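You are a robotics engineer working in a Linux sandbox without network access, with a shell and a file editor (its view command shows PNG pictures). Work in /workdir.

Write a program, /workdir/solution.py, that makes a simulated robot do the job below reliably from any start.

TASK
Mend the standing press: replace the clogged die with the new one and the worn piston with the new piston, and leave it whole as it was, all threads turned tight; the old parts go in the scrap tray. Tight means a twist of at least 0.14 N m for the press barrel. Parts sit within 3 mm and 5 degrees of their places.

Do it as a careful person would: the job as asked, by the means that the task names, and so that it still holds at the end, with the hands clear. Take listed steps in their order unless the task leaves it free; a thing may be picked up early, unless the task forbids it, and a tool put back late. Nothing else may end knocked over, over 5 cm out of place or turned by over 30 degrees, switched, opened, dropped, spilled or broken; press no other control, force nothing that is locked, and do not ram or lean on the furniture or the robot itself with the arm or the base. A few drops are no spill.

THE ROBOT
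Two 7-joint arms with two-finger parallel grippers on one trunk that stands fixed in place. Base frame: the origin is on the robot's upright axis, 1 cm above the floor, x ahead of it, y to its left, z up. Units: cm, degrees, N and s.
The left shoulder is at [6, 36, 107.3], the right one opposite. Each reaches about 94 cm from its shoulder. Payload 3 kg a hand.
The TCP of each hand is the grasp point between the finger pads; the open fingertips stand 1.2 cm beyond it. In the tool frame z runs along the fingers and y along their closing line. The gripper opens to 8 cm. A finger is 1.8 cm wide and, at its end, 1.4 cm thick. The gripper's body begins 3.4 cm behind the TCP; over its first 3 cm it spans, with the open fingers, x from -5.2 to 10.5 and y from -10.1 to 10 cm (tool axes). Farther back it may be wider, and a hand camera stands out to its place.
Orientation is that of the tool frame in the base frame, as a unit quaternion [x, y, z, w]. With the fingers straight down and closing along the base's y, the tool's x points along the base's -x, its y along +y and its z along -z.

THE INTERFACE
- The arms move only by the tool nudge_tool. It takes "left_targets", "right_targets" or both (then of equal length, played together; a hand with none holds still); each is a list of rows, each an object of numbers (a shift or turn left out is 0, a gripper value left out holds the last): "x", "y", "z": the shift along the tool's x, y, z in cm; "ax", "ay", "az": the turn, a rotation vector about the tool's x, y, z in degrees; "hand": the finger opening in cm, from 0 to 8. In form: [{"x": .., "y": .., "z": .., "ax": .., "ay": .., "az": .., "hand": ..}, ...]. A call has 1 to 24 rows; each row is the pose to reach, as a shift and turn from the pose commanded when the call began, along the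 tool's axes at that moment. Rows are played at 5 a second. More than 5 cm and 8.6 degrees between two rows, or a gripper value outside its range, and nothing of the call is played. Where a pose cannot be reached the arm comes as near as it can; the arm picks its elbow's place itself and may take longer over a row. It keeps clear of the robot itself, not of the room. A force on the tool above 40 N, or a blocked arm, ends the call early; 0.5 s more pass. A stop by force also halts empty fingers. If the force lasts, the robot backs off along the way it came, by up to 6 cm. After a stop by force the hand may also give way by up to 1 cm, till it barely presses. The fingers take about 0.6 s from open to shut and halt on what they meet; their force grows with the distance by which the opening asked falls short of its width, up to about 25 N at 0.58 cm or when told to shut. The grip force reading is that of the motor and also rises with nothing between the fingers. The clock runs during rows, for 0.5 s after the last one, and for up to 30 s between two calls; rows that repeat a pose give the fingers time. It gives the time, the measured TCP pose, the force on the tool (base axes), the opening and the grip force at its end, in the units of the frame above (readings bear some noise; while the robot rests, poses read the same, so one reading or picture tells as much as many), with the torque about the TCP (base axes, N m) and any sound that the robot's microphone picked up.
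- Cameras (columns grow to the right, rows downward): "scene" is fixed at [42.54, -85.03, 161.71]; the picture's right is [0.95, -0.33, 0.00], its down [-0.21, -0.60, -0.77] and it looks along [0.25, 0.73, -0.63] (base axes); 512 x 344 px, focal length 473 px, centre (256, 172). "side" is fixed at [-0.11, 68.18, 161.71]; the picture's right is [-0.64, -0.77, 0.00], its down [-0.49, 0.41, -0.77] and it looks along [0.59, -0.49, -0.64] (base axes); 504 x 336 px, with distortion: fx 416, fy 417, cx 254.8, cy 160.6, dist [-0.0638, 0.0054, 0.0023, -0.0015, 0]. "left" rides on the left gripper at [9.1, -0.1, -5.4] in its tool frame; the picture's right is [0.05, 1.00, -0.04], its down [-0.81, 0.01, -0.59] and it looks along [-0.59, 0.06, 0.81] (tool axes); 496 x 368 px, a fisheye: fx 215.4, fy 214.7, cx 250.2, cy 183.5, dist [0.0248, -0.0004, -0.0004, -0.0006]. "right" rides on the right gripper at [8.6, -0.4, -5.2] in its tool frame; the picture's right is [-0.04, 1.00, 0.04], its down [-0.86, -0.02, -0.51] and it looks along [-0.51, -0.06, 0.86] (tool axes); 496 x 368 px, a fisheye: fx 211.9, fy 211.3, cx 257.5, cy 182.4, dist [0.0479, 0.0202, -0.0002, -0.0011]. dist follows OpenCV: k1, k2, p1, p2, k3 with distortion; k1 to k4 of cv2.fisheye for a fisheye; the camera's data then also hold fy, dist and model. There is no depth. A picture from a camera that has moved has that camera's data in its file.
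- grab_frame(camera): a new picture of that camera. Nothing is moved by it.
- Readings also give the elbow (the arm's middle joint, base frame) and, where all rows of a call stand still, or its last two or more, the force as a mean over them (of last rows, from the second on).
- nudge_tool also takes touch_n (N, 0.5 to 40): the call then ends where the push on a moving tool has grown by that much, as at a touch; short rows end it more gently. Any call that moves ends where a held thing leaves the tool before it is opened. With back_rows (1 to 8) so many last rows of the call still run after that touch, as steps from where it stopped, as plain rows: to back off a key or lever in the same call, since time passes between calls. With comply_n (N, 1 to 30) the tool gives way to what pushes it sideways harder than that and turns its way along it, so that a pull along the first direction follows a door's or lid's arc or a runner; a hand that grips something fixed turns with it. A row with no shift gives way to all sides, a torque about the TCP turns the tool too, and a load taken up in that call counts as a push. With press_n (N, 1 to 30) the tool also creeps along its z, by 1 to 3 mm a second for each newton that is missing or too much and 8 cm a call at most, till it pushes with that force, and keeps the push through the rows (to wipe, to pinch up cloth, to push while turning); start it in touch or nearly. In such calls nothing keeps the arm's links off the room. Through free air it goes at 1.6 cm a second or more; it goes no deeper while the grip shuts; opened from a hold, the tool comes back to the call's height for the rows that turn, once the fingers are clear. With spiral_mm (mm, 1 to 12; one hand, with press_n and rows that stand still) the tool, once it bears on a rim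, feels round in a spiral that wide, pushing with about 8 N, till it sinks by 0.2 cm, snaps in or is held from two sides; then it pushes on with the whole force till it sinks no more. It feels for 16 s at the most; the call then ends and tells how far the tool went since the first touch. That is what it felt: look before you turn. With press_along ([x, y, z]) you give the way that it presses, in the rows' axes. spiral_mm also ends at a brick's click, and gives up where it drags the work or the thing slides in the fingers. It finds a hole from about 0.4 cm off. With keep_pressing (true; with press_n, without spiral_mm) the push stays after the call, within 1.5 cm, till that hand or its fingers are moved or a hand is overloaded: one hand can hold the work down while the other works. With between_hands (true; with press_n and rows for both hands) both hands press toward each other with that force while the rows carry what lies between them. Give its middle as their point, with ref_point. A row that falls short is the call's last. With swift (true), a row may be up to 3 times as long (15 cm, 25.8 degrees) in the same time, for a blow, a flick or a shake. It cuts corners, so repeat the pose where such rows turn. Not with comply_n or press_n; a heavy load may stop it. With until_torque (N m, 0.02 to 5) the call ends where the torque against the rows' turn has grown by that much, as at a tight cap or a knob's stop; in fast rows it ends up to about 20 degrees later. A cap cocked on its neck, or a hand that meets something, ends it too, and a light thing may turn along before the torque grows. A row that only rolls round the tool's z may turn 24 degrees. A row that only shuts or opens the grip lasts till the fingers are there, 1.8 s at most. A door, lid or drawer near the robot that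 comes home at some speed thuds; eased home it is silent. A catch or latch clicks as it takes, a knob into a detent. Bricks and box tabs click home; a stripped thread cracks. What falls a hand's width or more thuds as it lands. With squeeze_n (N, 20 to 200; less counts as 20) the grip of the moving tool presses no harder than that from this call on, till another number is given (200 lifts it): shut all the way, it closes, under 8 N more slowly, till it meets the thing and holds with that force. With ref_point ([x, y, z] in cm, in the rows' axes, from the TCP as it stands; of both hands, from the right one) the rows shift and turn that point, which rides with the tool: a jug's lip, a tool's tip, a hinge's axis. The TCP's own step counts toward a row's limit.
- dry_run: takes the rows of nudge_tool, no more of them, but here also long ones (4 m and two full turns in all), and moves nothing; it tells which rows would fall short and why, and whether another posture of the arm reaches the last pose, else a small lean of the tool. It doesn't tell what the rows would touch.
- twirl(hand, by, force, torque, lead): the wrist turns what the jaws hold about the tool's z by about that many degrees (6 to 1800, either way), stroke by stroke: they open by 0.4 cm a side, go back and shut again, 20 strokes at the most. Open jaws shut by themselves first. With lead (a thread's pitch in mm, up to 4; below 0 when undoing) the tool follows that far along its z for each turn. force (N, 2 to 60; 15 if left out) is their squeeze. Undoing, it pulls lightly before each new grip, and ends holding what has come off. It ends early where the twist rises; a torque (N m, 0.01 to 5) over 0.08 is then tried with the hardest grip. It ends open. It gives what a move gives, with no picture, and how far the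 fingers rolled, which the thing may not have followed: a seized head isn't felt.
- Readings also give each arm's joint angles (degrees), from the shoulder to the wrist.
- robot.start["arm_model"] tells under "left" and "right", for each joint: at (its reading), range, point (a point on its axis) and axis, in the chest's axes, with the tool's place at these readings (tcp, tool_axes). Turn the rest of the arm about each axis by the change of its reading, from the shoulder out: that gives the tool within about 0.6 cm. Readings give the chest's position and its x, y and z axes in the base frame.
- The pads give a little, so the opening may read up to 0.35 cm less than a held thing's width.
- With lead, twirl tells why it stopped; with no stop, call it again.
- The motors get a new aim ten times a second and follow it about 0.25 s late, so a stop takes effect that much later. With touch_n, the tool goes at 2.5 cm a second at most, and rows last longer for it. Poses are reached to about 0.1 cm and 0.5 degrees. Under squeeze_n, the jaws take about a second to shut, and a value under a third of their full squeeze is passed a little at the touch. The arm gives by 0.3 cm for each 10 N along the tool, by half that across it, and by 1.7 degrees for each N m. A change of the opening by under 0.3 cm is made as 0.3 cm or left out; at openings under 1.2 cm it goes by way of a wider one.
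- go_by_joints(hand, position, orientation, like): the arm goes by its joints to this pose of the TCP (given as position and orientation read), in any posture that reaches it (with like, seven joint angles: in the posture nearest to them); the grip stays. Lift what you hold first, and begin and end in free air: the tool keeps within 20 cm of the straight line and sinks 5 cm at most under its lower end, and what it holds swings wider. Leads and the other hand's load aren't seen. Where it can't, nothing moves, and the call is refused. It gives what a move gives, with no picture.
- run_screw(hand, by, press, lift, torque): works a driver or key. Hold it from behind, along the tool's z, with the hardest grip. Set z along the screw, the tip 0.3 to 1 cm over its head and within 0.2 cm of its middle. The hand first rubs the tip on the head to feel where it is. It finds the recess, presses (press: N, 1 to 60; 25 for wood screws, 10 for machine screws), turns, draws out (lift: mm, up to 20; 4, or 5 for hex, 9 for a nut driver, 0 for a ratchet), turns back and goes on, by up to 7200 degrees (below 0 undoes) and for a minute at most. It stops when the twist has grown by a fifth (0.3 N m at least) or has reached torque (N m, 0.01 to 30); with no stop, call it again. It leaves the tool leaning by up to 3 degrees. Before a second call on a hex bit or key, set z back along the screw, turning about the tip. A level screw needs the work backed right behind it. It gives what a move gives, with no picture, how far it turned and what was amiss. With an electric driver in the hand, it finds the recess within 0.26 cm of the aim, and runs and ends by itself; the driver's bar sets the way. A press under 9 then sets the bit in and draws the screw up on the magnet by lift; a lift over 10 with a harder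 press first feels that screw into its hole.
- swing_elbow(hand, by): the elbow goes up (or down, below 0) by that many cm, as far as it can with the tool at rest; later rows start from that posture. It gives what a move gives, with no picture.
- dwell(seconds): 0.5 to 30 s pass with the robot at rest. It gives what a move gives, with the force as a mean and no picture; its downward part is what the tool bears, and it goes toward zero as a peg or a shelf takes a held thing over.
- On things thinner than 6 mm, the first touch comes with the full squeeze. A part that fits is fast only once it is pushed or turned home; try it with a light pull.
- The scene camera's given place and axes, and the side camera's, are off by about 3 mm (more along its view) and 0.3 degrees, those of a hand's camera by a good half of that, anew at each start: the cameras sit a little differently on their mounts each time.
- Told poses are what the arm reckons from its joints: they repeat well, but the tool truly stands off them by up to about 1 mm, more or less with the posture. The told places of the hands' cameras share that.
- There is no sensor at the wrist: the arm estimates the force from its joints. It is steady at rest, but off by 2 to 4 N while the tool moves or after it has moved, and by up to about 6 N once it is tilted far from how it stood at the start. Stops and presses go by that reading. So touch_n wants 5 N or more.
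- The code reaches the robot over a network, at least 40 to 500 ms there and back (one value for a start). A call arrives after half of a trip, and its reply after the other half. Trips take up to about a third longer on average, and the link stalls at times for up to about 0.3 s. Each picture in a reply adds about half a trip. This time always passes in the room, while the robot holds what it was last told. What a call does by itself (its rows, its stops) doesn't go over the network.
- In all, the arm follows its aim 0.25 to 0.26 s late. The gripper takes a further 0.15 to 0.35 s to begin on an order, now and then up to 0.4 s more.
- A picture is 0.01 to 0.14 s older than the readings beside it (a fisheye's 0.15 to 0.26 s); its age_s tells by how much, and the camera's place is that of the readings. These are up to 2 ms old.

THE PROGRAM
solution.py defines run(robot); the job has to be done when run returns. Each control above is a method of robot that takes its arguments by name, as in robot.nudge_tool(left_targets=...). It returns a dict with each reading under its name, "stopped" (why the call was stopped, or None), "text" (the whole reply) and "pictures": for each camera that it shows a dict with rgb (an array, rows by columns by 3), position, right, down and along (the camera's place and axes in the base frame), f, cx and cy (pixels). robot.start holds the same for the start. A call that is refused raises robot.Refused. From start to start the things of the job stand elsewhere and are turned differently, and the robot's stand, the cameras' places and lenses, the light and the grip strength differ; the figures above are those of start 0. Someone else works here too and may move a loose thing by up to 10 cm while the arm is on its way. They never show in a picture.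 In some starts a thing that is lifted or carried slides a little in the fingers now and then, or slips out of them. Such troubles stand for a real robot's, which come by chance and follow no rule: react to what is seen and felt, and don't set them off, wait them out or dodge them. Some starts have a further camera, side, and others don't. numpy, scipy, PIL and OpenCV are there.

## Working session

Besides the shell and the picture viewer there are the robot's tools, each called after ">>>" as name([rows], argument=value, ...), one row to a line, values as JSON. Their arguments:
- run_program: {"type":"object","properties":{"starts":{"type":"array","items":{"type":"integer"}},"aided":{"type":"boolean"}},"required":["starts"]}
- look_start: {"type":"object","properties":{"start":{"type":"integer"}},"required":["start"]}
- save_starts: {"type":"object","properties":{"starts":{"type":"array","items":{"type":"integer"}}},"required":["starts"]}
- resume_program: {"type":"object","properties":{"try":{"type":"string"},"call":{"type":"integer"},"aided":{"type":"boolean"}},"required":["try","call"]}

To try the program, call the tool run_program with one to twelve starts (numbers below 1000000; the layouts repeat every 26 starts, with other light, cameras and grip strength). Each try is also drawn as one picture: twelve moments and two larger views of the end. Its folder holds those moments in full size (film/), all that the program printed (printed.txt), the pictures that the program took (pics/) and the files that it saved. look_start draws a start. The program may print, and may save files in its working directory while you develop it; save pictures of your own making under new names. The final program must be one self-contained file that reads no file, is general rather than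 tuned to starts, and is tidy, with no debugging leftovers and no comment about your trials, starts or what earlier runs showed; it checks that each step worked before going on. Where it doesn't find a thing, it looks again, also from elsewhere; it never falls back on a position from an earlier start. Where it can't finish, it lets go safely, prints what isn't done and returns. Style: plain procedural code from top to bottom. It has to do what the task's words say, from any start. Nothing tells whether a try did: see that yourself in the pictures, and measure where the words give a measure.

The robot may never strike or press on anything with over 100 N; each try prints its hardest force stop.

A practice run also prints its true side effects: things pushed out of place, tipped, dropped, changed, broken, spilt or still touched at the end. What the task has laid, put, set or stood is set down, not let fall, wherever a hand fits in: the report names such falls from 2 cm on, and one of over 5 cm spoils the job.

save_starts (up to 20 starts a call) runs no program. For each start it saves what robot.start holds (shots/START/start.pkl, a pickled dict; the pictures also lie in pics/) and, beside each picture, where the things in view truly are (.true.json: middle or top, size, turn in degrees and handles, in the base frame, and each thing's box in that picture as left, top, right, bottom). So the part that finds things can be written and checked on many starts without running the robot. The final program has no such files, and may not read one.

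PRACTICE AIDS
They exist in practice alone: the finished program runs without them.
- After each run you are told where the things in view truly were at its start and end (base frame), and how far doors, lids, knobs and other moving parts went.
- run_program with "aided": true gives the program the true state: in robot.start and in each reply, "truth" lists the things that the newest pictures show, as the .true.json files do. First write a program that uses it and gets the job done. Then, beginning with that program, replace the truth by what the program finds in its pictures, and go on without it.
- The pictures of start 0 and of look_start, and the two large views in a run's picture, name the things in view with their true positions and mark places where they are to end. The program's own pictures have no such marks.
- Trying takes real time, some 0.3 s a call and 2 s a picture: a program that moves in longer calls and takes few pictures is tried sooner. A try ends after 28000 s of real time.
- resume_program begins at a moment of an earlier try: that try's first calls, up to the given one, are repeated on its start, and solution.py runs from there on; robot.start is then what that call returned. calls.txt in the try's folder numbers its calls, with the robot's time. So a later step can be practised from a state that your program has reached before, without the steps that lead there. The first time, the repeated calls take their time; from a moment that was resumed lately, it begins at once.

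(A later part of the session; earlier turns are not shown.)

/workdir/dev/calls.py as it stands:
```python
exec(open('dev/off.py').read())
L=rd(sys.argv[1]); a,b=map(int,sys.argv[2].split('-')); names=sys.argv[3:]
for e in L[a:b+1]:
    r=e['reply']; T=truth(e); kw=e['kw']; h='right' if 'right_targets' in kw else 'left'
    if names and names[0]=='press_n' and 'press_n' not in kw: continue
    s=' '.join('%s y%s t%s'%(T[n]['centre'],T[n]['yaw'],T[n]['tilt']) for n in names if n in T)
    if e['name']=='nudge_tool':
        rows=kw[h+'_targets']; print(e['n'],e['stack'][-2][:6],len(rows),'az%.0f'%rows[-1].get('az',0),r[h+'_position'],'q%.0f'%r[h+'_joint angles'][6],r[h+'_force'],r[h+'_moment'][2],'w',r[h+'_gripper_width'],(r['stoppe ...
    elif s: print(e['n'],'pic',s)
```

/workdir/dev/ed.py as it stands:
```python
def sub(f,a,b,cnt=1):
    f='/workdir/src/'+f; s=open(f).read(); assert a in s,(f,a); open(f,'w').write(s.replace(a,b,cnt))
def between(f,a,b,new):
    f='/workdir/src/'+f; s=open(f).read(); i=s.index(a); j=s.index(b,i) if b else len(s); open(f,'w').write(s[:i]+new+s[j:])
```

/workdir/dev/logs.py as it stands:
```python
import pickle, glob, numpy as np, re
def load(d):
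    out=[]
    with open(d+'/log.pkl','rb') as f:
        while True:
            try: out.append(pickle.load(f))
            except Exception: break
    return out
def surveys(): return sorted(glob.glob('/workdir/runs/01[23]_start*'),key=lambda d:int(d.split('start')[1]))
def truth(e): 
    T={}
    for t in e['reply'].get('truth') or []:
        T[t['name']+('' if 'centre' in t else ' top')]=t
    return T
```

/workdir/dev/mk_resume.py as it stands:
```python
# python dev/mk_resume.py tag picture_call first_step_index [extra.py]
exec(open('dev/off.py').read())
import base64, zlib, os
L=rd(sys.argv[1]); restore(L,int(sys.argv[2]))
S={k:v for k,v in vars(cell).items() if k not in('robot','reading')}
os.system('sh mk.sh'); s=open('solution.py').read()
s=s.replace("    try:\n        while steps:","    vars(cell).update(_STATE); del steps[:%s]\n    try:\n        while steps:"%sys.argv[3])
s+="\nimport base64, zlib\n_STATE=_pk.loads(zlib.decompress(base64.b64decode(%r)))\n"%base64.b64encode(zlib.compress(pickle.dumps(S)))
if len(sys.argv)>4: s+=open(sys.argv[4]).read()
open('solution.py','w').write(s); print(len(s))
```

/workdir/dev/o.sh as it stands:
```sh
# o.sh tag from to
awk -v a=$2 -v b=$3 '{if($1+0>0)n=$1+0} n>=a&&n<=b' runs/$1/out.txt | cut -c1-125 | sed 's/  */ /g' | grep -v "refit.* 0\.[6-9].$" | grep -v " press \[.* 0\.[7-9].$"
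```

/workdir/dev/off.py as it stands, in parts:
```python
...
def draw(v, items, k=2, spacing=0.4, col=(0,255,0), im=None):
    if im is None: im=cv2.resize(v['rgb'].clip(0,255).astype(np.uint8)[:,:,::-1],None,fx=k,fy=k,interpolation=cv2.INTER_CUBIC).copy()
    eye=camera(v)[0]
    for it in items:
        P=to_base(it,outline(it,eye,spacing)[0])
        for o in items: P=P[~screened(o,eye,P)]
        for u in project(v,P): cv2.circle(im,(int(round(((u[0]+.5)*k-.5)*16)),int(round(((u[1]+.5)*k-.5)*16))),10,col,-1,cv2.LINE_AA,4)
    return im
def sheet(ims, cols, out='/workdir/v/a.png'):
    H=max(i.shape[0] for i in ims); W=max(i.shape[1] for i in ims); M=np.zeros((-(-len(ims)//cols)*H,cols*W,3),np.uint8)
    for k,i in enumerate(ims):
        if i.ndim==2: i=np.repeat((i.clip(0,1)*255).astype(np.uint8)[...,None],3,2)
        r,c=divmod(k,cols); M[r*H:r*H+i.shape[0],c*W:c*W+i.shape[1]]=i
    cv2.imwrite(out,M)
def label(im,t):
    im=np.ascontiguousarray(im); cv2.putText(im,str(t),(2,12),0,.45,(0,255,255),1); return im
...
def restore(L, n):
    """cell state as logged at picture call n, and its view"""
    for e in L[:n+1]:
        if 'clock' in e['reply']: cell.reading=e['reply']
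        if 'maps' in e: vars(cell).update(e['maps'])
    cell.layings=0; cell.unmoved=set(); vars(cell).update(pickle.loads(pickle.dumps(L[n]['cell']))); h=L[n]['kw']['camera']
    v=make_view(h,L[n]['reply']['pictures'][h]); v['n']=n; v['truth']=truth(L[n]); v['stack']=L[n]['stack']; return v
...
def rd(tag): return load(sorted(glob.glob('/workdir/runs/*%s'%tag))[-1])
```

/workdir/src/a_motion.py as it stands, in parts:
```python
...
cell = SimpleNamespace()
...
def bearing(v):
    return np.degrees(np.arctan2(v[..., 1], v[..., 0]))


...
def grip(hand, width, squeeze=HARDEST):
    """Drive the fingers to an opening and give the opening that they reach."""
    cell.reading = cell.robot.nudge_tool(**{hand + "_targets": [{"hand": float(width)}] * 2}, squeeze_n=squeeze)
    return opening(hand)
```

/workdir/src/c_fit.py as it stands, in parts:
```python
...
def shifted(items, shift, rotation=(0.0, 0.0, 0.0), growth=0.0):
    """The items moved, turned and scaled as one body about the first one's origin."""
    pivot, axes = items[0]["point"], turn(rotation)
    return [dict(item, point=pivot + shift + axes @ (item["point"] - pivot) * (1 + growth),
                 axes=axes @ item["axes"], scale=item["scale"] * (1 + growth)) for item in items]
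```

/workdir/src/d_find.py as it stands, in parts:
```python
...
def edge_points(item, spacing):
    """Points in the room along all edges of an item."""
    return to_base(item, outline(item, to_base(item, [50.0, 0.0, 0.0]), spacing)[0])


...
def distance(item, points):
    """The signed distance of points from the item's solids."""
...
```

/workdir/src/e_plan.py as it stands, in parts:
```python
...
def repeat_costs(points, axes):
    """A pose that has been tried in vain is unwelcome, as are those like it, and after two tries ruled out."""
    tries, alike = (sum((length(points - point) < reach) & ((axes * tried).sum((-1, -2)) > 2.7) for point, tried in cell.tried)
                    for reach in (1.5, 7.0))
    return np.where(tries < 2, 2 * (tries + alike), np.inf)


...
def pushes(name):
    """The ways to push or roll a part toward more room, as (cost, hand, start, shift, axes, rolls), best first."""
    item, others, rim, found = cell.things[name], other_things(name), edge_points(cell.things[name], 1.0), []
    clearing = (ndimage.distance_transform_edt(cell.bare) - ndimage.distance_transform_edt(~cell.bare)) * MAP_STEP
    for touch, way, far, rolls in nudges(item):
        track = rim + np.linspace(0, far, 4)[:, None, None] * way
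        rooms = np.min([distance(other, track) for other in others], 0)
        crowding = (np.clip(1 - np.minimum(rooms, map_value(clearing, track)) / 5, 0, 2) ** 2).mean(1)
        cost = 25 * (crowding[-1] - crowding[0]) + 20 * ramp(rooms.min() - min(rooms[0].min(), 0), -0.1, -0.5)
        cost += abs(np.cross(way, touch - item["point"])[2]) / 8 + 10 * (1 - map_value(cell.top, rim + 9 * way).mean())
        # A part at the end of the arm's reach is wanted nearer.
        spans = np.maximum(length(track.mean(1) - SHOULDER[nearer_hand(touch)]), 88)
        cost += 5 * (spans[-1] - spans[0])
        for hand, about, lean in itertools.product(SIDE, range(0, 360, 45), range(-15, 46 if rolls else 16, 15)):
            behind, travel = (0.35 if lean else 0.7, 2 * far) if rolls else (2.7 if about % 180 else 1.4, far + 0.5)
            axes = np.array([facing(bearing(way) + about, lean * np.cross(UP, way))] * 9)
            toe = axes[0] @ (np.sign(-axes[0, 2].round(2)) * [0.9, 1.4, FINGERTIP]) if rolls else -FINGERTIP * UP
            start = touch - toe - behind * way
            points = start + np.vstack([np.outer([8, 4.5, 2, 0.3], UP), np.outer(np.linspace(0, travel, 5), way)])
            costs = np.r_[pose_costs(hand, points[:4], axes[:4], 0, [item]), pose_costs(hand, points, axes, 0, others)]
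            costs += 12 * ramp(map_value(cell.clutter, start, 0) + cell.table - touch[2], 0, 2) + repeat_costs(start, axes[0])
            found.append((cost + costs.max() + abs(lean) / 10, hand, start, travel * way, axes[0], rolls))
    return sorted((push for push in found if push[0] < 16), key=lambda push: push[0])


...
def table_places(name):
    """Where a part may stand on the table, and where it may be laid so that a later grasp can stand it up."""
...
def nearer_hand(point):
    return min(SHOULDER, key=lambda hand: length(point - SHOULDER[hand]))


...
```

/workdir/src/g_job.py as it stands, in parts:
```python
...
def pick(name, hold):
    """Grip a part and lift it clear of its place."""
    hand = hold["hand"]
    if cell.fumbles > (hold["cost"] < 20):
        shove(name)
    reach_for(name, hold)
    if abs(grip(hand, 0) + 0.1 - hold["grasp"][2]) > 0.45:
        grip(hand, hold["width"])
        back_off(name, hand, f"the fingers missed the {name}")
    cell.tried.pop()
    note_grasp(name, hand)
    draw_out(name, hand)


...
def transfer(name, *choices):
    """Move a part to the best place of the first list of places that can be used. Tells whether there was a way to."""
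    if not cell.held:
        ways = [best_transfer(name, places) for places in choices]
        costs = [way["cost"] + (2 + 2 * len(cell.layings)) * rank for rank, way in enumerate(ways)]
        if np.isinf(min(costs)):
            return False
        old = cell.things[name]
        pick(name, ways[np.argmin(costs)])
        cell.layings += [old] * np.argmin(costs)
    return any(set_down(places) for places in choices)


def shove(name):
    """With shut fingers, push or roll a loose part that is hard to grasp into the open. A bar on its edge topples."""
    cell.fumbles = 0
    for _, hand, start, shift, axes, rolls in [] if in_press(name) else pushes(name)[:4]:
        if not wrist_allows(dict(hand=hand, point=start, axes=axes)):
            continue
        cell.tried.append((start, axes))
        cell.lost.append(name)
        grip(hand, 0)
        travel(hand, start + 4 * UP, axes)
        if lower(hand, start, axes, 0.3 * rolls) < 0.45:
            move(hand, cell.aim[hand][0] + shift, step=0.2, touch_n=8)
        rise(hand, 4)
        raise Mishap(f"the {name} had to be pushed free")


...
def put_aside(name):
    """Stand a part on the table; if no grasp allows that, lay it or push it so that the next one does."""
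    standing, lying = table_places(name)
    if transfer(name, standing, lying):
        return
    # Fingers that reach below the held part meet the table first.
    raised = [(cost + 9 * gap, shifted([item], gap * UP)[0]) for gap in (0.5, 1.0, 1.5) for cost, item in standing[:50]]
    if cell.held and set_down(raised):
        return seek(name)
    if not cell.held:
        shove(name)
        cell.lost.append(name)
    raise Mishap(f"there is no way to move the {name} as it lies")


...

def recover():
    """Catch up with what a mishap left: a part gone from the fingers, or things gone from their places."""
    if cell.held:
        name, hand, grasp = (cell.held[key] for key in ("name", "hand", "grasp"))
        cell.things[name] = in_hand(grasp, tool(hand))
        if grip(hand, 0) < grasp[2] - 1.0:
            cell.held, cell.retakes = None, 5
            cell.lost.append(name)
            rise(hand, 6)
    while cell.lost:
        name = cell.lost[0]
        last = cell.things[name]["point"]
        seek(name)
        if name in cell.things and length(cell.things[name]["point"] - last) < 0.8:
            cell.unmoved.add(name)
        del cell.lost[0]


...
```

```bash
cd /workdir && grep -v "refit\|stand True\|== install\|== put_aside\|== seek" runs/032_start277/out.txt | cut -c1-170 | head -150
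```

```text
1 == pick new piston left lean13 c11.9 t948
12    grasp [-1.49  0.    1.16] p100.1 w2.38
14 == set_down  t972
18    check_grasp  -> 0.00
18    grasp [-1.49  0.    1.16] p100.1 w2.38
21    lower left -> 0.03
34    locate new piston -> [91.87 39.03 75.24] t86 0.76
STAGE 137 True [91.87 39.03 75.24]
49    locate new piston -> [91.98 39.09 75.18] t86 0.75
58    locate new piston -> [91.98 39.11 75.21] t86 0.76
59 == shove new piston t1050
63    lower left -> 0.00
install new piston: the new piston had to be pushed free
76    locate new piston -> [91.56 38.88 75.19] t86 0.72
85    locate new piston -> [91.53 38.91 75.25] t86 0.75
86 == shove new piston t1111
91    lower left -> -0.25
install new piston: the new piston had to be pushed free
104    locate new piston -> [88.38 37.58 75.16] t85 0.74
114    locate new piston -> [88.32 37.63 75.28] t87 0.74
115 == shove new piston t1178
119    lower left -> -0.14
install new piston: the new piston had to be pushed free
132    locate new piston -> [87.24 37.14 75.27] t87 0.60
142    locate new piston -> [87.23 37.18 75.35] t87 0.59
143 == shove new piston t1242
147    lower left -> -0.09
install new piston: the new piston had to be pushed free
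160    locate new piston -> [86.79 37.   75.24] t85 0.59
170    locate new piston -> [86.78 37.06 75.36] t87 0.58
171 == shove new piston t1310
175    lower left -> -0.09
install new piston: the new piston had to be pushed free
188    locate new piston -> [88.07 37.55 75.25] t87 0.77
198    locate new piston -> [88.06 37.64 75.3 ] t87 0.76
199 == shove new piston t1373
203    lower left -> -0.15
install new piston: the new piston had to be pushed free
216    locate new piston -> [86.4  36.96 75.27] t86 0.60
225    locate new piston -> [86.44 36.95 75.27] t86 0.60
226 == shove new piston t1439
230    lower left -> -0.05
install new piston: the new piston had to be pushed free
242    locate new piston -> [87.67 37.12 75.21] t98 0.62
253    locate new piston -> [87.57 37.29 75.26] t87 0.59
254 == shove new piston t1508
260    lower left -> -0.17
install new piston: the new piston had to be pushed free
272    locate new piston -> [85.39 36.48 75.21] t86 0.58
281    locate new piston -> [85.39 36.49 75.26] t85 0.59
282 == shove new piston t1569
286    lower left -> -0.11
install new piston: the new piston had to be pushed free
299    locate new piston -> [84.49 36.2  75.17] t86 0.58
308    locate new piston -> [84.36 36.37 75.78] t96 0.58
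309 == pick new piston left lean31 c24.8 t1632
install new piston: the hand met something on its way to the new piston
326    locate new piston -> [84.51 36.21 75.2 ] t87 0.58
335    locate new piston -> [84.4  36.35 75.62] t93 0.66
336 == shove new piston t1684
339    lower left -> 0.10
install new piston: the new piston had to be pushed free
351    locate new piston -> [84.48 36.27 75.19] t87 0.58
360    locate new piston -> [84.44 36.29 75.25] t87 0.57
361 == shove new piston t1744
364    lower left -> 0.09
install new piston: the new piston had to be pushed free
376    locate new piston -> [83.42 35.92 75.19] t86 0.79
386    locate new piston -> [83.43 35.93 75.24] t87 0.81
387 == shove new piston t1808
390    lower left -> -0.05
install new piston: the new piston had to be pushed free
403    locate new piston -> [82.03 35.63 75.26] t86 0.80
412    locate new piston -> [82.05 35.63 75.29] t86 0.79
413 == pick new piston left lean17 c15.3 t1874
install new piston: the hand met something on its way to the new piston
431    locate new piston -> [82.   35.59 75.23] t85 0.78
440    locate new piston -> [82.   35.6  75.27] t86 0.79
441 == pick new piston left lean27 c16.1 t1931
install new piston: not seen in place: bar, block
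456    locate bar -> [79.24 33.76 74.54] t0 0.88
465    locate bar -> [79.26 33.76 74.54] t0 0.89
474    locate block -> [72.12 40.36 73.8 ] t0 0.81
487    locate block -> [72.19 40.39 73.8 ] t0 0.81
488 == shove new piston t2069
493    lower left -> 0.09
install new piston: the new piston had to be pushed free
505    locate new piston -> [81.95 35.61 75.21] t85 0.78
514    locate new piston -> [81.97 35.65 75.29] t87 0.78
515 == shove new piston t2133
518    lower left -> -0.10
install new piston: the new piston had to be pushed free
531    locate new piston -> [83.62 36.16 75.21] t88 0.80
540    locate new piston -> [83.59 36.21 75.3 ] t87 0.79
541 == shove new piston t2196
544    lower left -> -0.05
install new piston: the new piston had to be pushed free
557    locate new piston -> [86.27 36.97 75.29] t87 0.80
566    locate new piston -> [86.28 36.98 75.29] t87 0.80
567 == pick new piston left lean11 c19.8 t2258
576    grasp [ 1.49 -0.    0.89] p-90.0 w2.38
578 == set_down  t2288
578 == set_down  t2288
582    check_grasp  -> 0.33
582    grasp [1.48 0.01 1.22] p-90.0 w2.38
585    lower left -> 0.06
598    locate new piston -> [57.98 42.08 75.28] t87 0.80
599 == pick new piston left lean47 c8.4 t2319
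609    grasp [1.9 0.  2.7] p40.2 w3.05
611 == set_down  t2344
616    check_grasp  -> 0.38
616    grasp [2.14 0.   2.99] p40.2 w3.05
619    lower left -> 0.09
625 == pick new piston left lean0 c0.0 t2366
635    grasp [-0.    0.    3.34] p-0.2 w3.08
637 == mate new piston t2387
641    check_grasp  -> 0.37
641    grasp [-0.   -0.    3.71] p-0.2 w3.08
642 == set_down  t2392
646    check_grasp  -> 0.00
646    grasp [-0.   -0.    3.71] p-0.2 w3.08
649    lower left -> 0.02
655 == pick new piston left lean0 c0.0 t2417
663    grasp [0.   0.   3.39] p-0.2 w3.05
665 == mate new piston t2431
669    check_grasp  -> 0.00
669    grasp [0.   0.   3.39] p-0.2 w3.05
673    lower left -> -0.55
675    lower left -> -0.04
682    lower left -> 0.02
683    feel left -> 0.02
684 == pick bar left lean0 c4.2 t2473
693    grasp [ 2.76 -0.    1.19] p0.0 w3.12
695 == set_down  t2494
698    check_grasp  -> 0.00
698    grasp [ 2.76 -0.    1.19] p0.0 w3.12
701    lower left -> 0.00
707 == pick bar left lean0 c1.4 t2511
717    grasp [-4.15 -0.    0.74] p0.2 w3.12
719 == mate bar t2528
722    check_grasp  -> 0.00
722    grasp [-4.15 -0.    0.74] p0.2 w3.12
725    lower left -> -0.51
727    lower left -> -0.08
734    lower left -> 0.00
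735    feel left -> 0.00
736 == inspect bar t2566
746 == scrap worn piston t2579
749 == scrap clogged die t2595
The press is mended.
```

```bash
cd /workdir && python - <<'E'
exec(open('dev/off.py').read())
L=rd('032_start277'); name='new piston'
ims=[]
for n in (58,114,170,281,412,566):
    v=restore(L,n); ims.append(label(draw(v,[cell.things[k] for k in ('bar','block','new piston')],k=1),n))
    print(n,cell.things['bar']['point'],bearing(cell.things['bar']['axes'][:,0]),cell.things[name]['axes'][:,2])
sheet(ims,3)
E
```

```text
58 [86.04 35.96 74.54] 106.00199698372116 [ 0.37 -0.93  0.06]
114 [86.04 35.96 74.54] 106.00199698372116 [ 0.32 -0.94  0.08]
170 [86.04 35.96 74.54] 106.00199698372116 [ 0.33 -0.94  0.08]
281 [86.04 35.96 74.54] 106.00199698372116 [ 0.38 -0.92  0.07]
412 [86.04 35.96 74.54] 106.00199698372116 [ 0.23 -0.97  0.06]
566 [79.26 33.76 74.54] 100.24237109319398 [ 0.34 -0.94  0.04]
```

View /workdir/v/a.png

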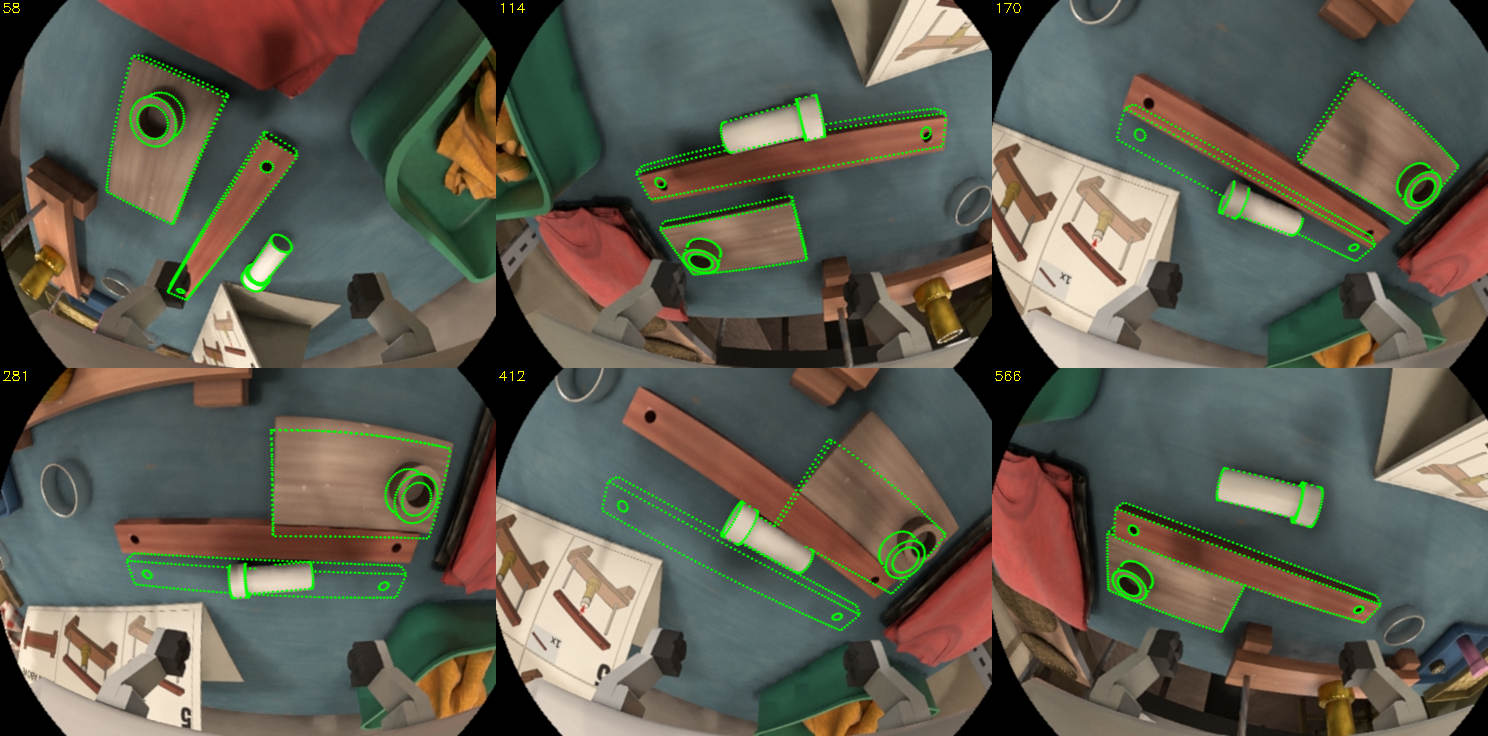

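```bash
cd /workdir && python - <<'E'
exec(open('/workdir/dev/ed.py').read())
sub('e_plan.py','SHOULDER[nearer_hand(touch)]), 88)','SHOULDER[nearer_hand(touch)]), 90)')
sub('g_job.py','''        cell.tried.append((start, axes))
        cell.lost.append(name)
''','''        cell.tried.append((start, axes))
        # What the part runs into may shift as well.
        rim = edge_points(cell.things[name], 1.0) + shift
        cell.lost += [other for other, item in cell.things.items()
                      if other not in (name, "stand", *cell.mounted) and distance(item, rim).min() < 0.5] + [name]
''')
E
python dev/mk_resume.py 030_start277 550 11 dev/x_far.py
```

```text
149510
```

>>> resume_program(try="030_start277", call=557)

```text
start 277: the program ran to its end; ended at 3131 s after 865 calls; force stops 0; side effects: none; picture: runs/033_start277/film.png
truly, at the start (base frame, cm): press stand middle [71.1, 15.9, 82.0], turned -74.0 degrees; new die middle [73.0, 40.2, 75.9], turned -33.0 degrees; new piston middle [81.9, 30.1, 75.3], turned -163.0 degrees; press bar middle [71.1, 15.9, 88.7], turned -74.0 degrees; press barrel middle [71.1, 15.9, 82.3], turned -74.0 degrees; worn piston middle [71.1, 15.9, 84.3], turned -74.0 degrees; scrap tray top [82.3, -5.4, 74.2], turned -72.0 degrees; scrap tray middle [82.3, -5.4, 75.2], turned -72.0 degrees; square tray middle [84.2, -29.5, 75.2], turned -77.0 degrees; folded red t-shirt middle [67.2, 59.8, 77.0], turned -76.0 degrees; spares block middle [74.8, 40.9, 75.3], turned -71.0 degrees
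truly, at the end (base frame, cm): press stand middle [71.2, 15.9, 82.0], turned -74.0 degrees; new piston middle [88.7, 38.0, 75.3], turned -161.0 degrees; press bar middle [85.6, 35.8, 74.6], turned -73.0 degrees; press barrel middle [71.2, 15.9, 82.3], turned 81.0 degrees; clogged die middle [78.9, -6.4, 75.0], turned -39.0 degrees; worn piston middle [86.0, -3.6, 77.9], turned -100.0 degrees; scrap tray top [82.3, -5.4, 74.2], turned -72.0 degrees; folded red t-shirt middle [67.2, 59.8, 77.0], turned -76.0 degrees; folded white t-shirt middle [66.8, 60.1, 74.9], turned -79.0 degrees; spares block middle [74.9, 41.0, 75.3], turned -70.0 degrees
Stopped, as too many tries. Not done: install new piston, install bar, inspect bar, scrap  | 866 calls 2147 s
```

```bash
cd /workdir && grep -v "refit\|stand True\|== install\|== put_aside\|== seek\|grasp\|set_down" runs/033_start277/out.txt | cut -c1-170 | head -70
```

```text
1 == pick new piston left lean13 c11.9 t948
25    lower left -> 0.01
38    locate new piston -> [92.05 39.14 75.29] t87 0.75
STAGE 137 True [92.05 39.14 75.29]
53    locate new piston -> [91.95 39.08 75.18] t86 0.75
62    locate new piston -> [91.93 39.07 75.23] t87 0.76
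63 == pick new piston left lean24 c18.9 t1051
install new piston: the hand met something on its way to the new piston
80    locate new piston -> [91.91 39.09 75.2 ] t86 0.73
89    locate new piston -> [91.96 39.1  75.2 ] t86 0.75
90 == shove new piston t1100
94    lower left -> -0.00
install new piston: the new piston had to be pushed free
107    locate bar -> [86.01 35.96 74.54] t0 0.90
116    locate bar -> [86.03 35.97 74.54] t0 0.91
125    locate new piston -> [91.42 39.02 75.24] t86 0.72
134    locate new piston -> [91.45 39.03 75.25] t86 0.76
135 == shove new piston t1244
139    lower left -> -0.21
install new piston: the new piston had to be pushed free
152    locate bar -> [85.56 35.79 74.54] t0 0.90
161    locate bar -> [85.57 35.82 74.54] t0 0.90
170    locate new piston -> [88.69 37.96 75.19] t85 0.76
180    locate new piston -> [88.62 37.98 75.32] t88 0.74
181 == shove new piston t1396
install new piston: there is no way to move the new piston as it lies
189    locate new piston -> [88.66 37.93 75.25] t84 0.73
199    locate new piston -> [88.6  37.93 75.31] t88 0.66
200 == shove new piston t1438
install new piston: there is no way to move the new piston as it lies
208    locate new piston -> [88.63 37.92 75.2 ] t85 0.72
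218    locate new piston -> [88.58 37.94 75.35] t89 0.68
219 == shove new piston t1486
install new piston: there is no way to move the new piston as it lies
227    locate new piston -> [88.63 37.93 75.23] t86 0.71
237    locate new piston -> [88.63 37.95 75.34] t87 0.73
238 == shove new piston t1535
install new piston: there is no way to move the new piston as it lies
246    locate new piston -> [88.6  37.9  75.24] t86 0.68
256    locate new piston -> [88.66 37.95 75.31] t87 0.75
257 == shove new piston t1579
install new piston: there is no way to move the new piston as it lies
265    locate new piston -> [88.62 37.91 75.19] t86 0.70
275    locate new piston -> [88.62 38.   75.31] t87 0.74
276 == shove new piston t1622
install new piston: there is no way to move the new piston as it lies
284    locate new piston -> [88.63 37.9  75.19] t85 0.70
294    locate new piston -> [88.63 37.96 75.32] t88 0.74
295 == shove new piston t1670
install new piston: there is no way to move the new piston as it lies
303    locate new piston -> [88.64 37.92 75.2 ] t86 0.72
313    locate new piston -> [88.64 37.96 75.31] t87 0.74
314 == shove new piston t1719
install new piston: there is no way to move the new piston as it lies
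322    locate new piston -> [88.65 37.88 75.15] t85 0.72
332    locate new piston -> [88.63 37.98 75.29] t87 0.76
333 == shove new piston t1768
install new piston: there is no way to move the new piston as it lies
341    locate new piston -> [88.65 37.94 75.21] t85 0.72
351    locate new piston -> [88.65 37.96 75.29] t87 0.76
352 == shove new piston t1816
install new piston: there is no way to move the new piston as it lies
360    locate new piston -> [88.62 37.91 75.2 ] t85 0.72
370    locate new piston -> [88.63 37.91 75.29] t88 0.66
371 == shove new piston t1864
install new piston: there is no way to move the new piston as it lies
379    locate new piston -> [88.66 37.94 75.2 ] t86 0.71
389    locate new piston -> [88.63 37.97 75.32] t88 0.74
390 == shove new piston t1912
install new piston: there is no way to move the new piston as it lies
```

```bash
cd /workdir && python - <<'E'
exec(open('/workdir/dev/ed.py').read())
sub('e_plan.py','range(-15, 46 if rolls else 16, 15)','range(-45, 46, 15) if rolls else (-15, 0, 15)')
between('g_job.py','        # What the part runs into may shift as well.','        grip(hand, 0)','''        cell.lost += neighbours(name, shift) + [name]
''')
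sub('g_job.py','''def shove(name):''','''def neighbours(name, shift=0.0):
    """The loose things that a part all but touches, or would after a shift."""
    rim = edge_points(cell.things[name], 1.0) + shift
    return [other for other, item in cell.things.items()
            if other not in (name, "stand", *cell.mounted) and distance(item, rim).min() < 1.2]


def shove(name):''')
sub('g_job.py','''    if not cell.held:
        shove(name)
        cell.lost.append(name)
''','''    if not cell.held:
        if not any(transfer(other, table_places(other)[0]) for other in neighbours(name) if other in ("bar", "barrel")):
            shove(name)
        cell.lost.append(name)
''')
sub('g_job.py','''"""Stand a part on the table; if no grasp allows that, lay it or push it so that the next one does."""''','''"""Stand a part on the table; if no grasp allows that, lay it, free it or push it so that the next one does."""''')
sub('g_job.py','''            recover()
            return step(*names)
''','''            recover()
            if cell.held and cell.held["name"] not in names:
                put_aside(cell.held["name"])
            return step(*names)
''')
E
python dev/mk_resume.py 030_start277 550 11 dev/x_far.py
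```

```text
149843
```

>>> resume_program(try="030_start277", call=557)

```text
start 277: the program ran to its end; ended at 2774 s after 823 calls; force stops 0; side effects: none; picture: runs/034_start277/film.png
truly, at the start (base frame, cm): press stand middle [71.1, 15.9, 82.0], turned -74.0 degrees; new die middle [73.0, 40.2, 75.9], turned -33.0 degrees; new piston middle [81.9, 30.1, 75.3], turned -163.0 degrees; press bar middle [71.1, 15.9, 88.7], turned -74.0 degrees; press barrel middle [71.1, 15.9, 82.3], turned -74.0 degrees; worn piston middle [71.1, 15.9, 84.3], turned -74.0 degrees; scrap tray top [82.3, -5.4, 74.2], turned -72.0 degrees; scrap tray middle [82.3, -5.4, 75.2], turned -72.0 degrees; square tray middle [84.2, -29.5, 75.2], turned -77.0 degrees; folded red t-shirt middle [67.2, 59.8, 77.0], turned -76.0 degrees; spares block middle [74.8, 40.9, 75.3], turned -71.0 degrees
truly, at the end (base frame, cm): press stand middle [71.2, 15.9, 82.0], turned -74.0 degrees; new piston middle [90.2, 38.6, 75.3], turned 4.0 degrees; press bar middle [86.0, 36.0, 74.6], turned -74.0 degrees; press barrel middle [71.2, 15.9, 82.3], turned 81.0 degrees; clogged die middle [78.9, -6.4, 75.0], turned -39.0 degrees; worn piston middle [86.0, -3.6, 77.9], turned -100.0 degrees; scrap tray top [82.3, -5.4, 74.2], turned -72.0 degrees; folded red t-shirt middle [67.2, 59.8, 77.0], turned -76.0 degrees; folded white t-shirt middle [66.8, 60.1, 74.9], turned -79.0 degrees; spares block middle [74.9, 41.0, 75.3], turned -70.0 degrees
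Stopped, as too many tries. Not done: install new piston, install bar, inspect bar, scrap  | 824 calls 1983 s
```

```bash
cd /workdir && grep -v "refit\|stand True\|== install\|== put_aside\|== seek\|grasp\|set_down\|lower" runs/034_start277/out.txt | cut -c1-170 | head -50
```

```text
1 == pick new piston left lean13 c11.9 t948
36    locate new piston -> [91.89 39.15 75.25] t86 0.76
STAGE 137 True [91.89 39.15 75.25]
51    locate new piston -> [92.03 39.21 75.17] t86 0.75
60    locate new piston -> [92.01 39.24 75.21] t86 0.75
61 == shove new piston t1051
install new piston: the new piston had to be pushed free
78    locate bar -> [86.03 35.96 74.54] t0 0.91
87    locate bar -> [86.04 35.97 74.54] t0 0.91
96    locate new piston -> [91.11 38.94 75.22] t85 0.73
105    locate new piston -> [91.13 38.91 75.24] t86 0.76
106 == shove new piston t1196
106   DRY left hand would fall short: row 10, 11, 12, 13 (row 10: the arm is stretched; short by 0.9 cm and 231.0 degrees; another posture of the arm reaches the last pos
install new piston: the new piston had to be pushed free
128    locate bar -> [86.04 35.95 74.54] t0 0.90
137    locate bar -> [86.05 35.98 74.54] t0 0.90
146    locate new piston -> [90.28 38.6  75.17] t86 0.76
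155    locate new piston -> [90.3  38.61 75.2 ] t87 0.76
156 == shove new piston t1351
156   DRY left hand would fall short: row 10, 11, 12 (row 10: the arm is stretched; short by 0.9 cm and 232.0 degrees; another posture of the arm reaches the last pose)
install new piston: there is no way to move the new piston as it lies
165    locate new piston -> [90.27 38.61 75.17] t86 0.76
174    locate new piston -> [90.28 38.61 75.2 ] t86 0.76
175 == shove new piston t1388
install new piston: there is no way to move the new piston as it lies
183    locate new piston -> [90.24 38.6  75.23] t87 0.75
192    locate new piston -> [90.26 38.59 75.24] t87 0.75
193 == shove new piston t1425
install new piston: there is no way to move the new piston as it lies
201    locate new piston -> [90.28 38.59 75.15] t86 0.75
210    locate new piston -> [90.29 38.61 75.2 ] t86 0.76
211 == shove new piston t1461
install new piston: there is no way to move the new piston as it lies
219    locate new piston -> [90.27 38.6  75.19] t86 0.75
228    locate new piston -> [90.3  38.61 75.2 ] t86 0.76
229 == shove new piston t1500
install new piston: there is no way to move the new piston as it lies
237    locate new piston -> [90.28 38.6  75.16] t86 0.75
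246    locate new piston -> [90.27 38.61 75.21] t86 0.76
247 == shove new piston t1538
install new piston: there is no way to move the new piston as it lies
255    locate new piston -> [90.26 38.6  75.2 ] t86 0.75
264    locate new piston -> [90.28 38.62 75.23] t86 0.75
265 == shove new piston t1576
install new piston: there is no way to move the new piston as it lies
273    locate new piston -> [90.27 38.6  75.19] t85 0.75
282    locate new piston -> [90.28 38.61 75.2 ] t86 0.76
283 == shove new piston t1615
install new piston: there is no way to move the new piston as it lies
291    locate new piston -> [90.26 38.6  75.18] t86 0.75
```

```bash
cd /workdir && python - <<'E'
exec(open('/workdir/dev/ed.py').read())
sub('e_plan.py',''', 0, 2) + repeat_costs(start, axes[0])
            found.append((cost + costs.max() + abs(lean) / 10, hand, start, travel * way, axes[0], rolls))
    return sorted((push for push in found if push[0] < 16), key=lambda push: push[0])
''',''', 0, 2) + abs(lean) / 10 + cost
            if costs.max() < 16:
                found.append((costs.max() + repeat_costs(start, axes[0]), hand, start, travel * way, axes[0], rolls))
    return sorted((push for push in found if np.isfinite(push[0])), key=lambda push: push[0])
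''')
between('g_job.py','def neighbours','def shove','''def neighbours(name, within, shift=0.0):
    """The loose things that lie close to a part, or would after it has shifted."""
    rim = edge_points(cell.things[name], 1.0) + shift
    return [other for other, item in cell.things.items()
            if other not in (name, "stand", *cell.mounted) and distance(item, rim).min() < within]


''')
sub('g_job.py','neighbours(name, shift) +','neighbours(name, 0.0, shift) +')
sub('g_job.py','for other in neighbours(name) if','for other in neighbours(name, 4) if')
E
python dev/mk_resume.py 030_start277 550 11 dev/x_far.py
```

```text
149911
```

>>> resume_program(try="030_start277", call=557)

```text
start 277: the program ran to its end; ended at 1510 s after 292 calls; force stops 0; side effects: none; picture: runs/035_start277/film.png
truly, at the start (base frame, cm): press stand middle [71.1, 15.9, 82.0], turned -74.0 degrees; new die middle [73.0, 40.2, 75.9], turned -33.0 degrees; new piston middle [81.9, 30.1, 75.3], turned -163.0 degrees; press bar middle [71.1, 15.9, 88.7], turned -74.0 degrees; press barrel middle [71.1, 15.9, 82.3], turned -74.0 degrees; worn piston middle [71.1, 15.9, 84.3], turned -74.0 degrees; scrap tray top [82.3, -5.4, 74.2], turned -72.0 degrees; scrap tray middle [82.3, -5.4, 75.2], turned -72.0 degrees; square tray middle [84.2, -29.5, 75.2], turned -77.0 degrees; folded red t-shirt middle [67.2, 59.8, 77.0], turned -76.0 degrees; spares block middle [74.8, 40.9, 75.3], turned -71.0 degrees
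truly, at the end (base frame, cm): press stand middle [71.2, 15.9, 82.0], turned -74.0 degrees; new piston middle [102.2, 53.9, 75.3], turned 64.0 degrees; press bar middle [86.0, 22.0, 74.6], turned -44.0 degrees; press barrel middle [71.2, 15.9, 82.3], turned 81.0 degrees; clogged die middle [78.9, -6.4, 75.0], turned -39.0 degrees; worn piston middle [86.0, -3.6, 77.9], turned -100.0 degrees; scrap tray top [82.3, -5.4, 74.2], turned -72.0 degrees; folded red t-shirt middle [67.2, 59.8, 77.0], turned -76.0 degrees; folded white t-shirt middle [66.8, 60.1, 74.9], turned -79.0 degrees; spares block middle [74.9, 41.0, 75.3], turned -70.0 degrees
Stopped, as the new piston is nowhere to be seen. Not done: install new piston, install ba | 293 calls 510 s
```

```bash
cd /workdir && grep -v "refit\|stand True\|== install\|== put_aside\|== seek\|grasp\|set_down\|lower" runs/035_start277/out.txt | cut -c1-170 | head -40
```

```text
1 == pick new piston left lean13 c11.9 t948
38    locate new piston -> [91.88 39.15 75.23] t87 0.76
STAGE 137 True [91.9  39.15 75.22]
53    locate new piston -> [92.02 39.23 75.16] t86 0.75
62    locate new piston -> [92.01 39.23 75.23] t87 0.76
63 == pick new piston left lean24 c18.6 t1052
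install new piston: the hand met something on its way to the new piston
80    locate new piston -> [92.03 39.25 75.15] t86 0.77
89    locate new piston -> [92.02 39.26 75.21] t86 0.76
90 == pick bar left lean0 c6.2 t1105
install new piston: there is no way to move the new piston as it lies
121    locate new piston -> [92.03 39.24 75.17] t85 0.73
130    locate new piston -> [92.02 39.23 75.21] t86 0.75
131 == shove new piston t1177
install new piston: the new piston had to be pushed free
150    locate new piston -> [88.67 37.93 75.17] t85 0.75
160    locate new piston -> [88.61 37.91 75.29] t86 0.77
161 == pick new piston left lean11 c16.5 t1247
install new piston: the left hand stopped on its way (stopped in row 6 (left hand): the held thing left the tool; the commanded pose is now the measured one)
189    locate new piston -> [94.74 28.54 75.47] t88 0.43
198    locate new piston -> [96.43 24.58 80.58] t91 0.40
213    locate new piston -> [95.02 27.74 74.63] t87 0.46
222    locate new piston -> [97.12 21.84 79.86] t90 0.37
232    locate new piston -> [ 93.24 -17.66  84.15] t86 0.37
245    locate new piston -> [71.28 15.95 85.36] t0 0.34
256    locate new piston -> [94.76 27.7  75.01] t93 0.44
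265    locate new piston -> [97.41 22.52 79.43] t89 0.37
281    locate new piston -> [53.18 50.35 84.28] t88 0.28
291    locate new piston -> [70.99 15.9  84.77] t0 0.32
Stopped, as the new piston is nowhere to be seen. Not done: install new piston, install bar, inspect bar, scrap worn piston, scrap clogged die
```

```bash
cd /workdir && sh dev/o.sh 035_start277 161 182 | cut -c1-200; python dev/calls.py 035_start277 165-178 | cut -c1-220; python dev/calls.py 035_start277 66-72 | cut -c1-220
```

```text
161 == install new piston t1247
161 == put_aside new piston t1247
161 == pick new piston left lean11 c16.5 t1247
169 grasp [-1.48 0. 0.84] p90.1 w2.38
171 == set_down t1271
171 == set_down t1271
172 STOP stopped in row 6 (left hand): the held thing left the tool; the commanded pose is now the measured one ['install',
install new piston: the left hand stopped on its way (stopped in row 6 (left hand): the held thing left the tool; the command
175 == seek new piston t1279
165 move 1 az0 [87.9, 39.42, 79.21] q-67 [-1.0, 1.1, 1.7] -0.2 w 4.7  
166 move 16 az0 [87.89, 39.34, 76.03] q-68 [-1.3, -0.4, 1.8] 0.05 w 4.7  
167 pick 2 az0 [87.87, 39.35, 76.01] q-68 [-1.5, -0.3, 1.5] 0.04 w 2.38  
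170 move 7 az-0 [87.84, 39.38, 78.49] q-68 [-2.0, 0.0, 0.3] 0.0 w 2.38  
171 move 7 az0 [87.83, 39.29, 99.49] q-68 [0.4, 0.7, 1.5] 0.0 w 2.38  
172 move 11 az12 [71.82, 41.49, 99.47] q-78 [-0.5, 0.2, 1.5] -0.01 w 0.0 ped in row 6 
173 recove 2 az0 [71.84, 41.5, 99.48] q-78 [-0.9, 0.6, 1.3] 0.0 w 0.0  
174 move 9 az-0 [71.81, 41.49, 105.47] q-78 [-1.2, -0.4, 0.1] -0.1 w 0.0  
175 views_ 2 az0 [71.81, 41.49, 105.46] q-78 [-1.2, -0.4, 0.2] -0.1 w 7.95  
176 move 2 az1 [72.27, 40.07, 99.83] q-76 [-0.2, 0.4, 1.3] 0.02 w 7.95  
68 move 1 az0 [91.05, 40.82, 79.0] q90 [-1.5, -0.7, 1.9] 0.12 w 3.67  
69 move 16 az0 [91.06, 40.81, 76.27] q91 [-2.6, -0.9, 3.2] 0.1 w 3.67 ped in row 1 
70 move 6 az0 [91.03, 40.71, 80.27] q90 [-1.2, 1.0, 1.6] -0.01 w 3.67  
71 views_ 2 az0 [91.04, 40.72, 80.32] q90 [-1.1, 1.5, 1.5] -0.08 w 7.97  
72 move 13 az79 [81.52, 33.22, 93.8] q29 [-1.0, 0.6, 0.8] -0.14 w 7.97  
```

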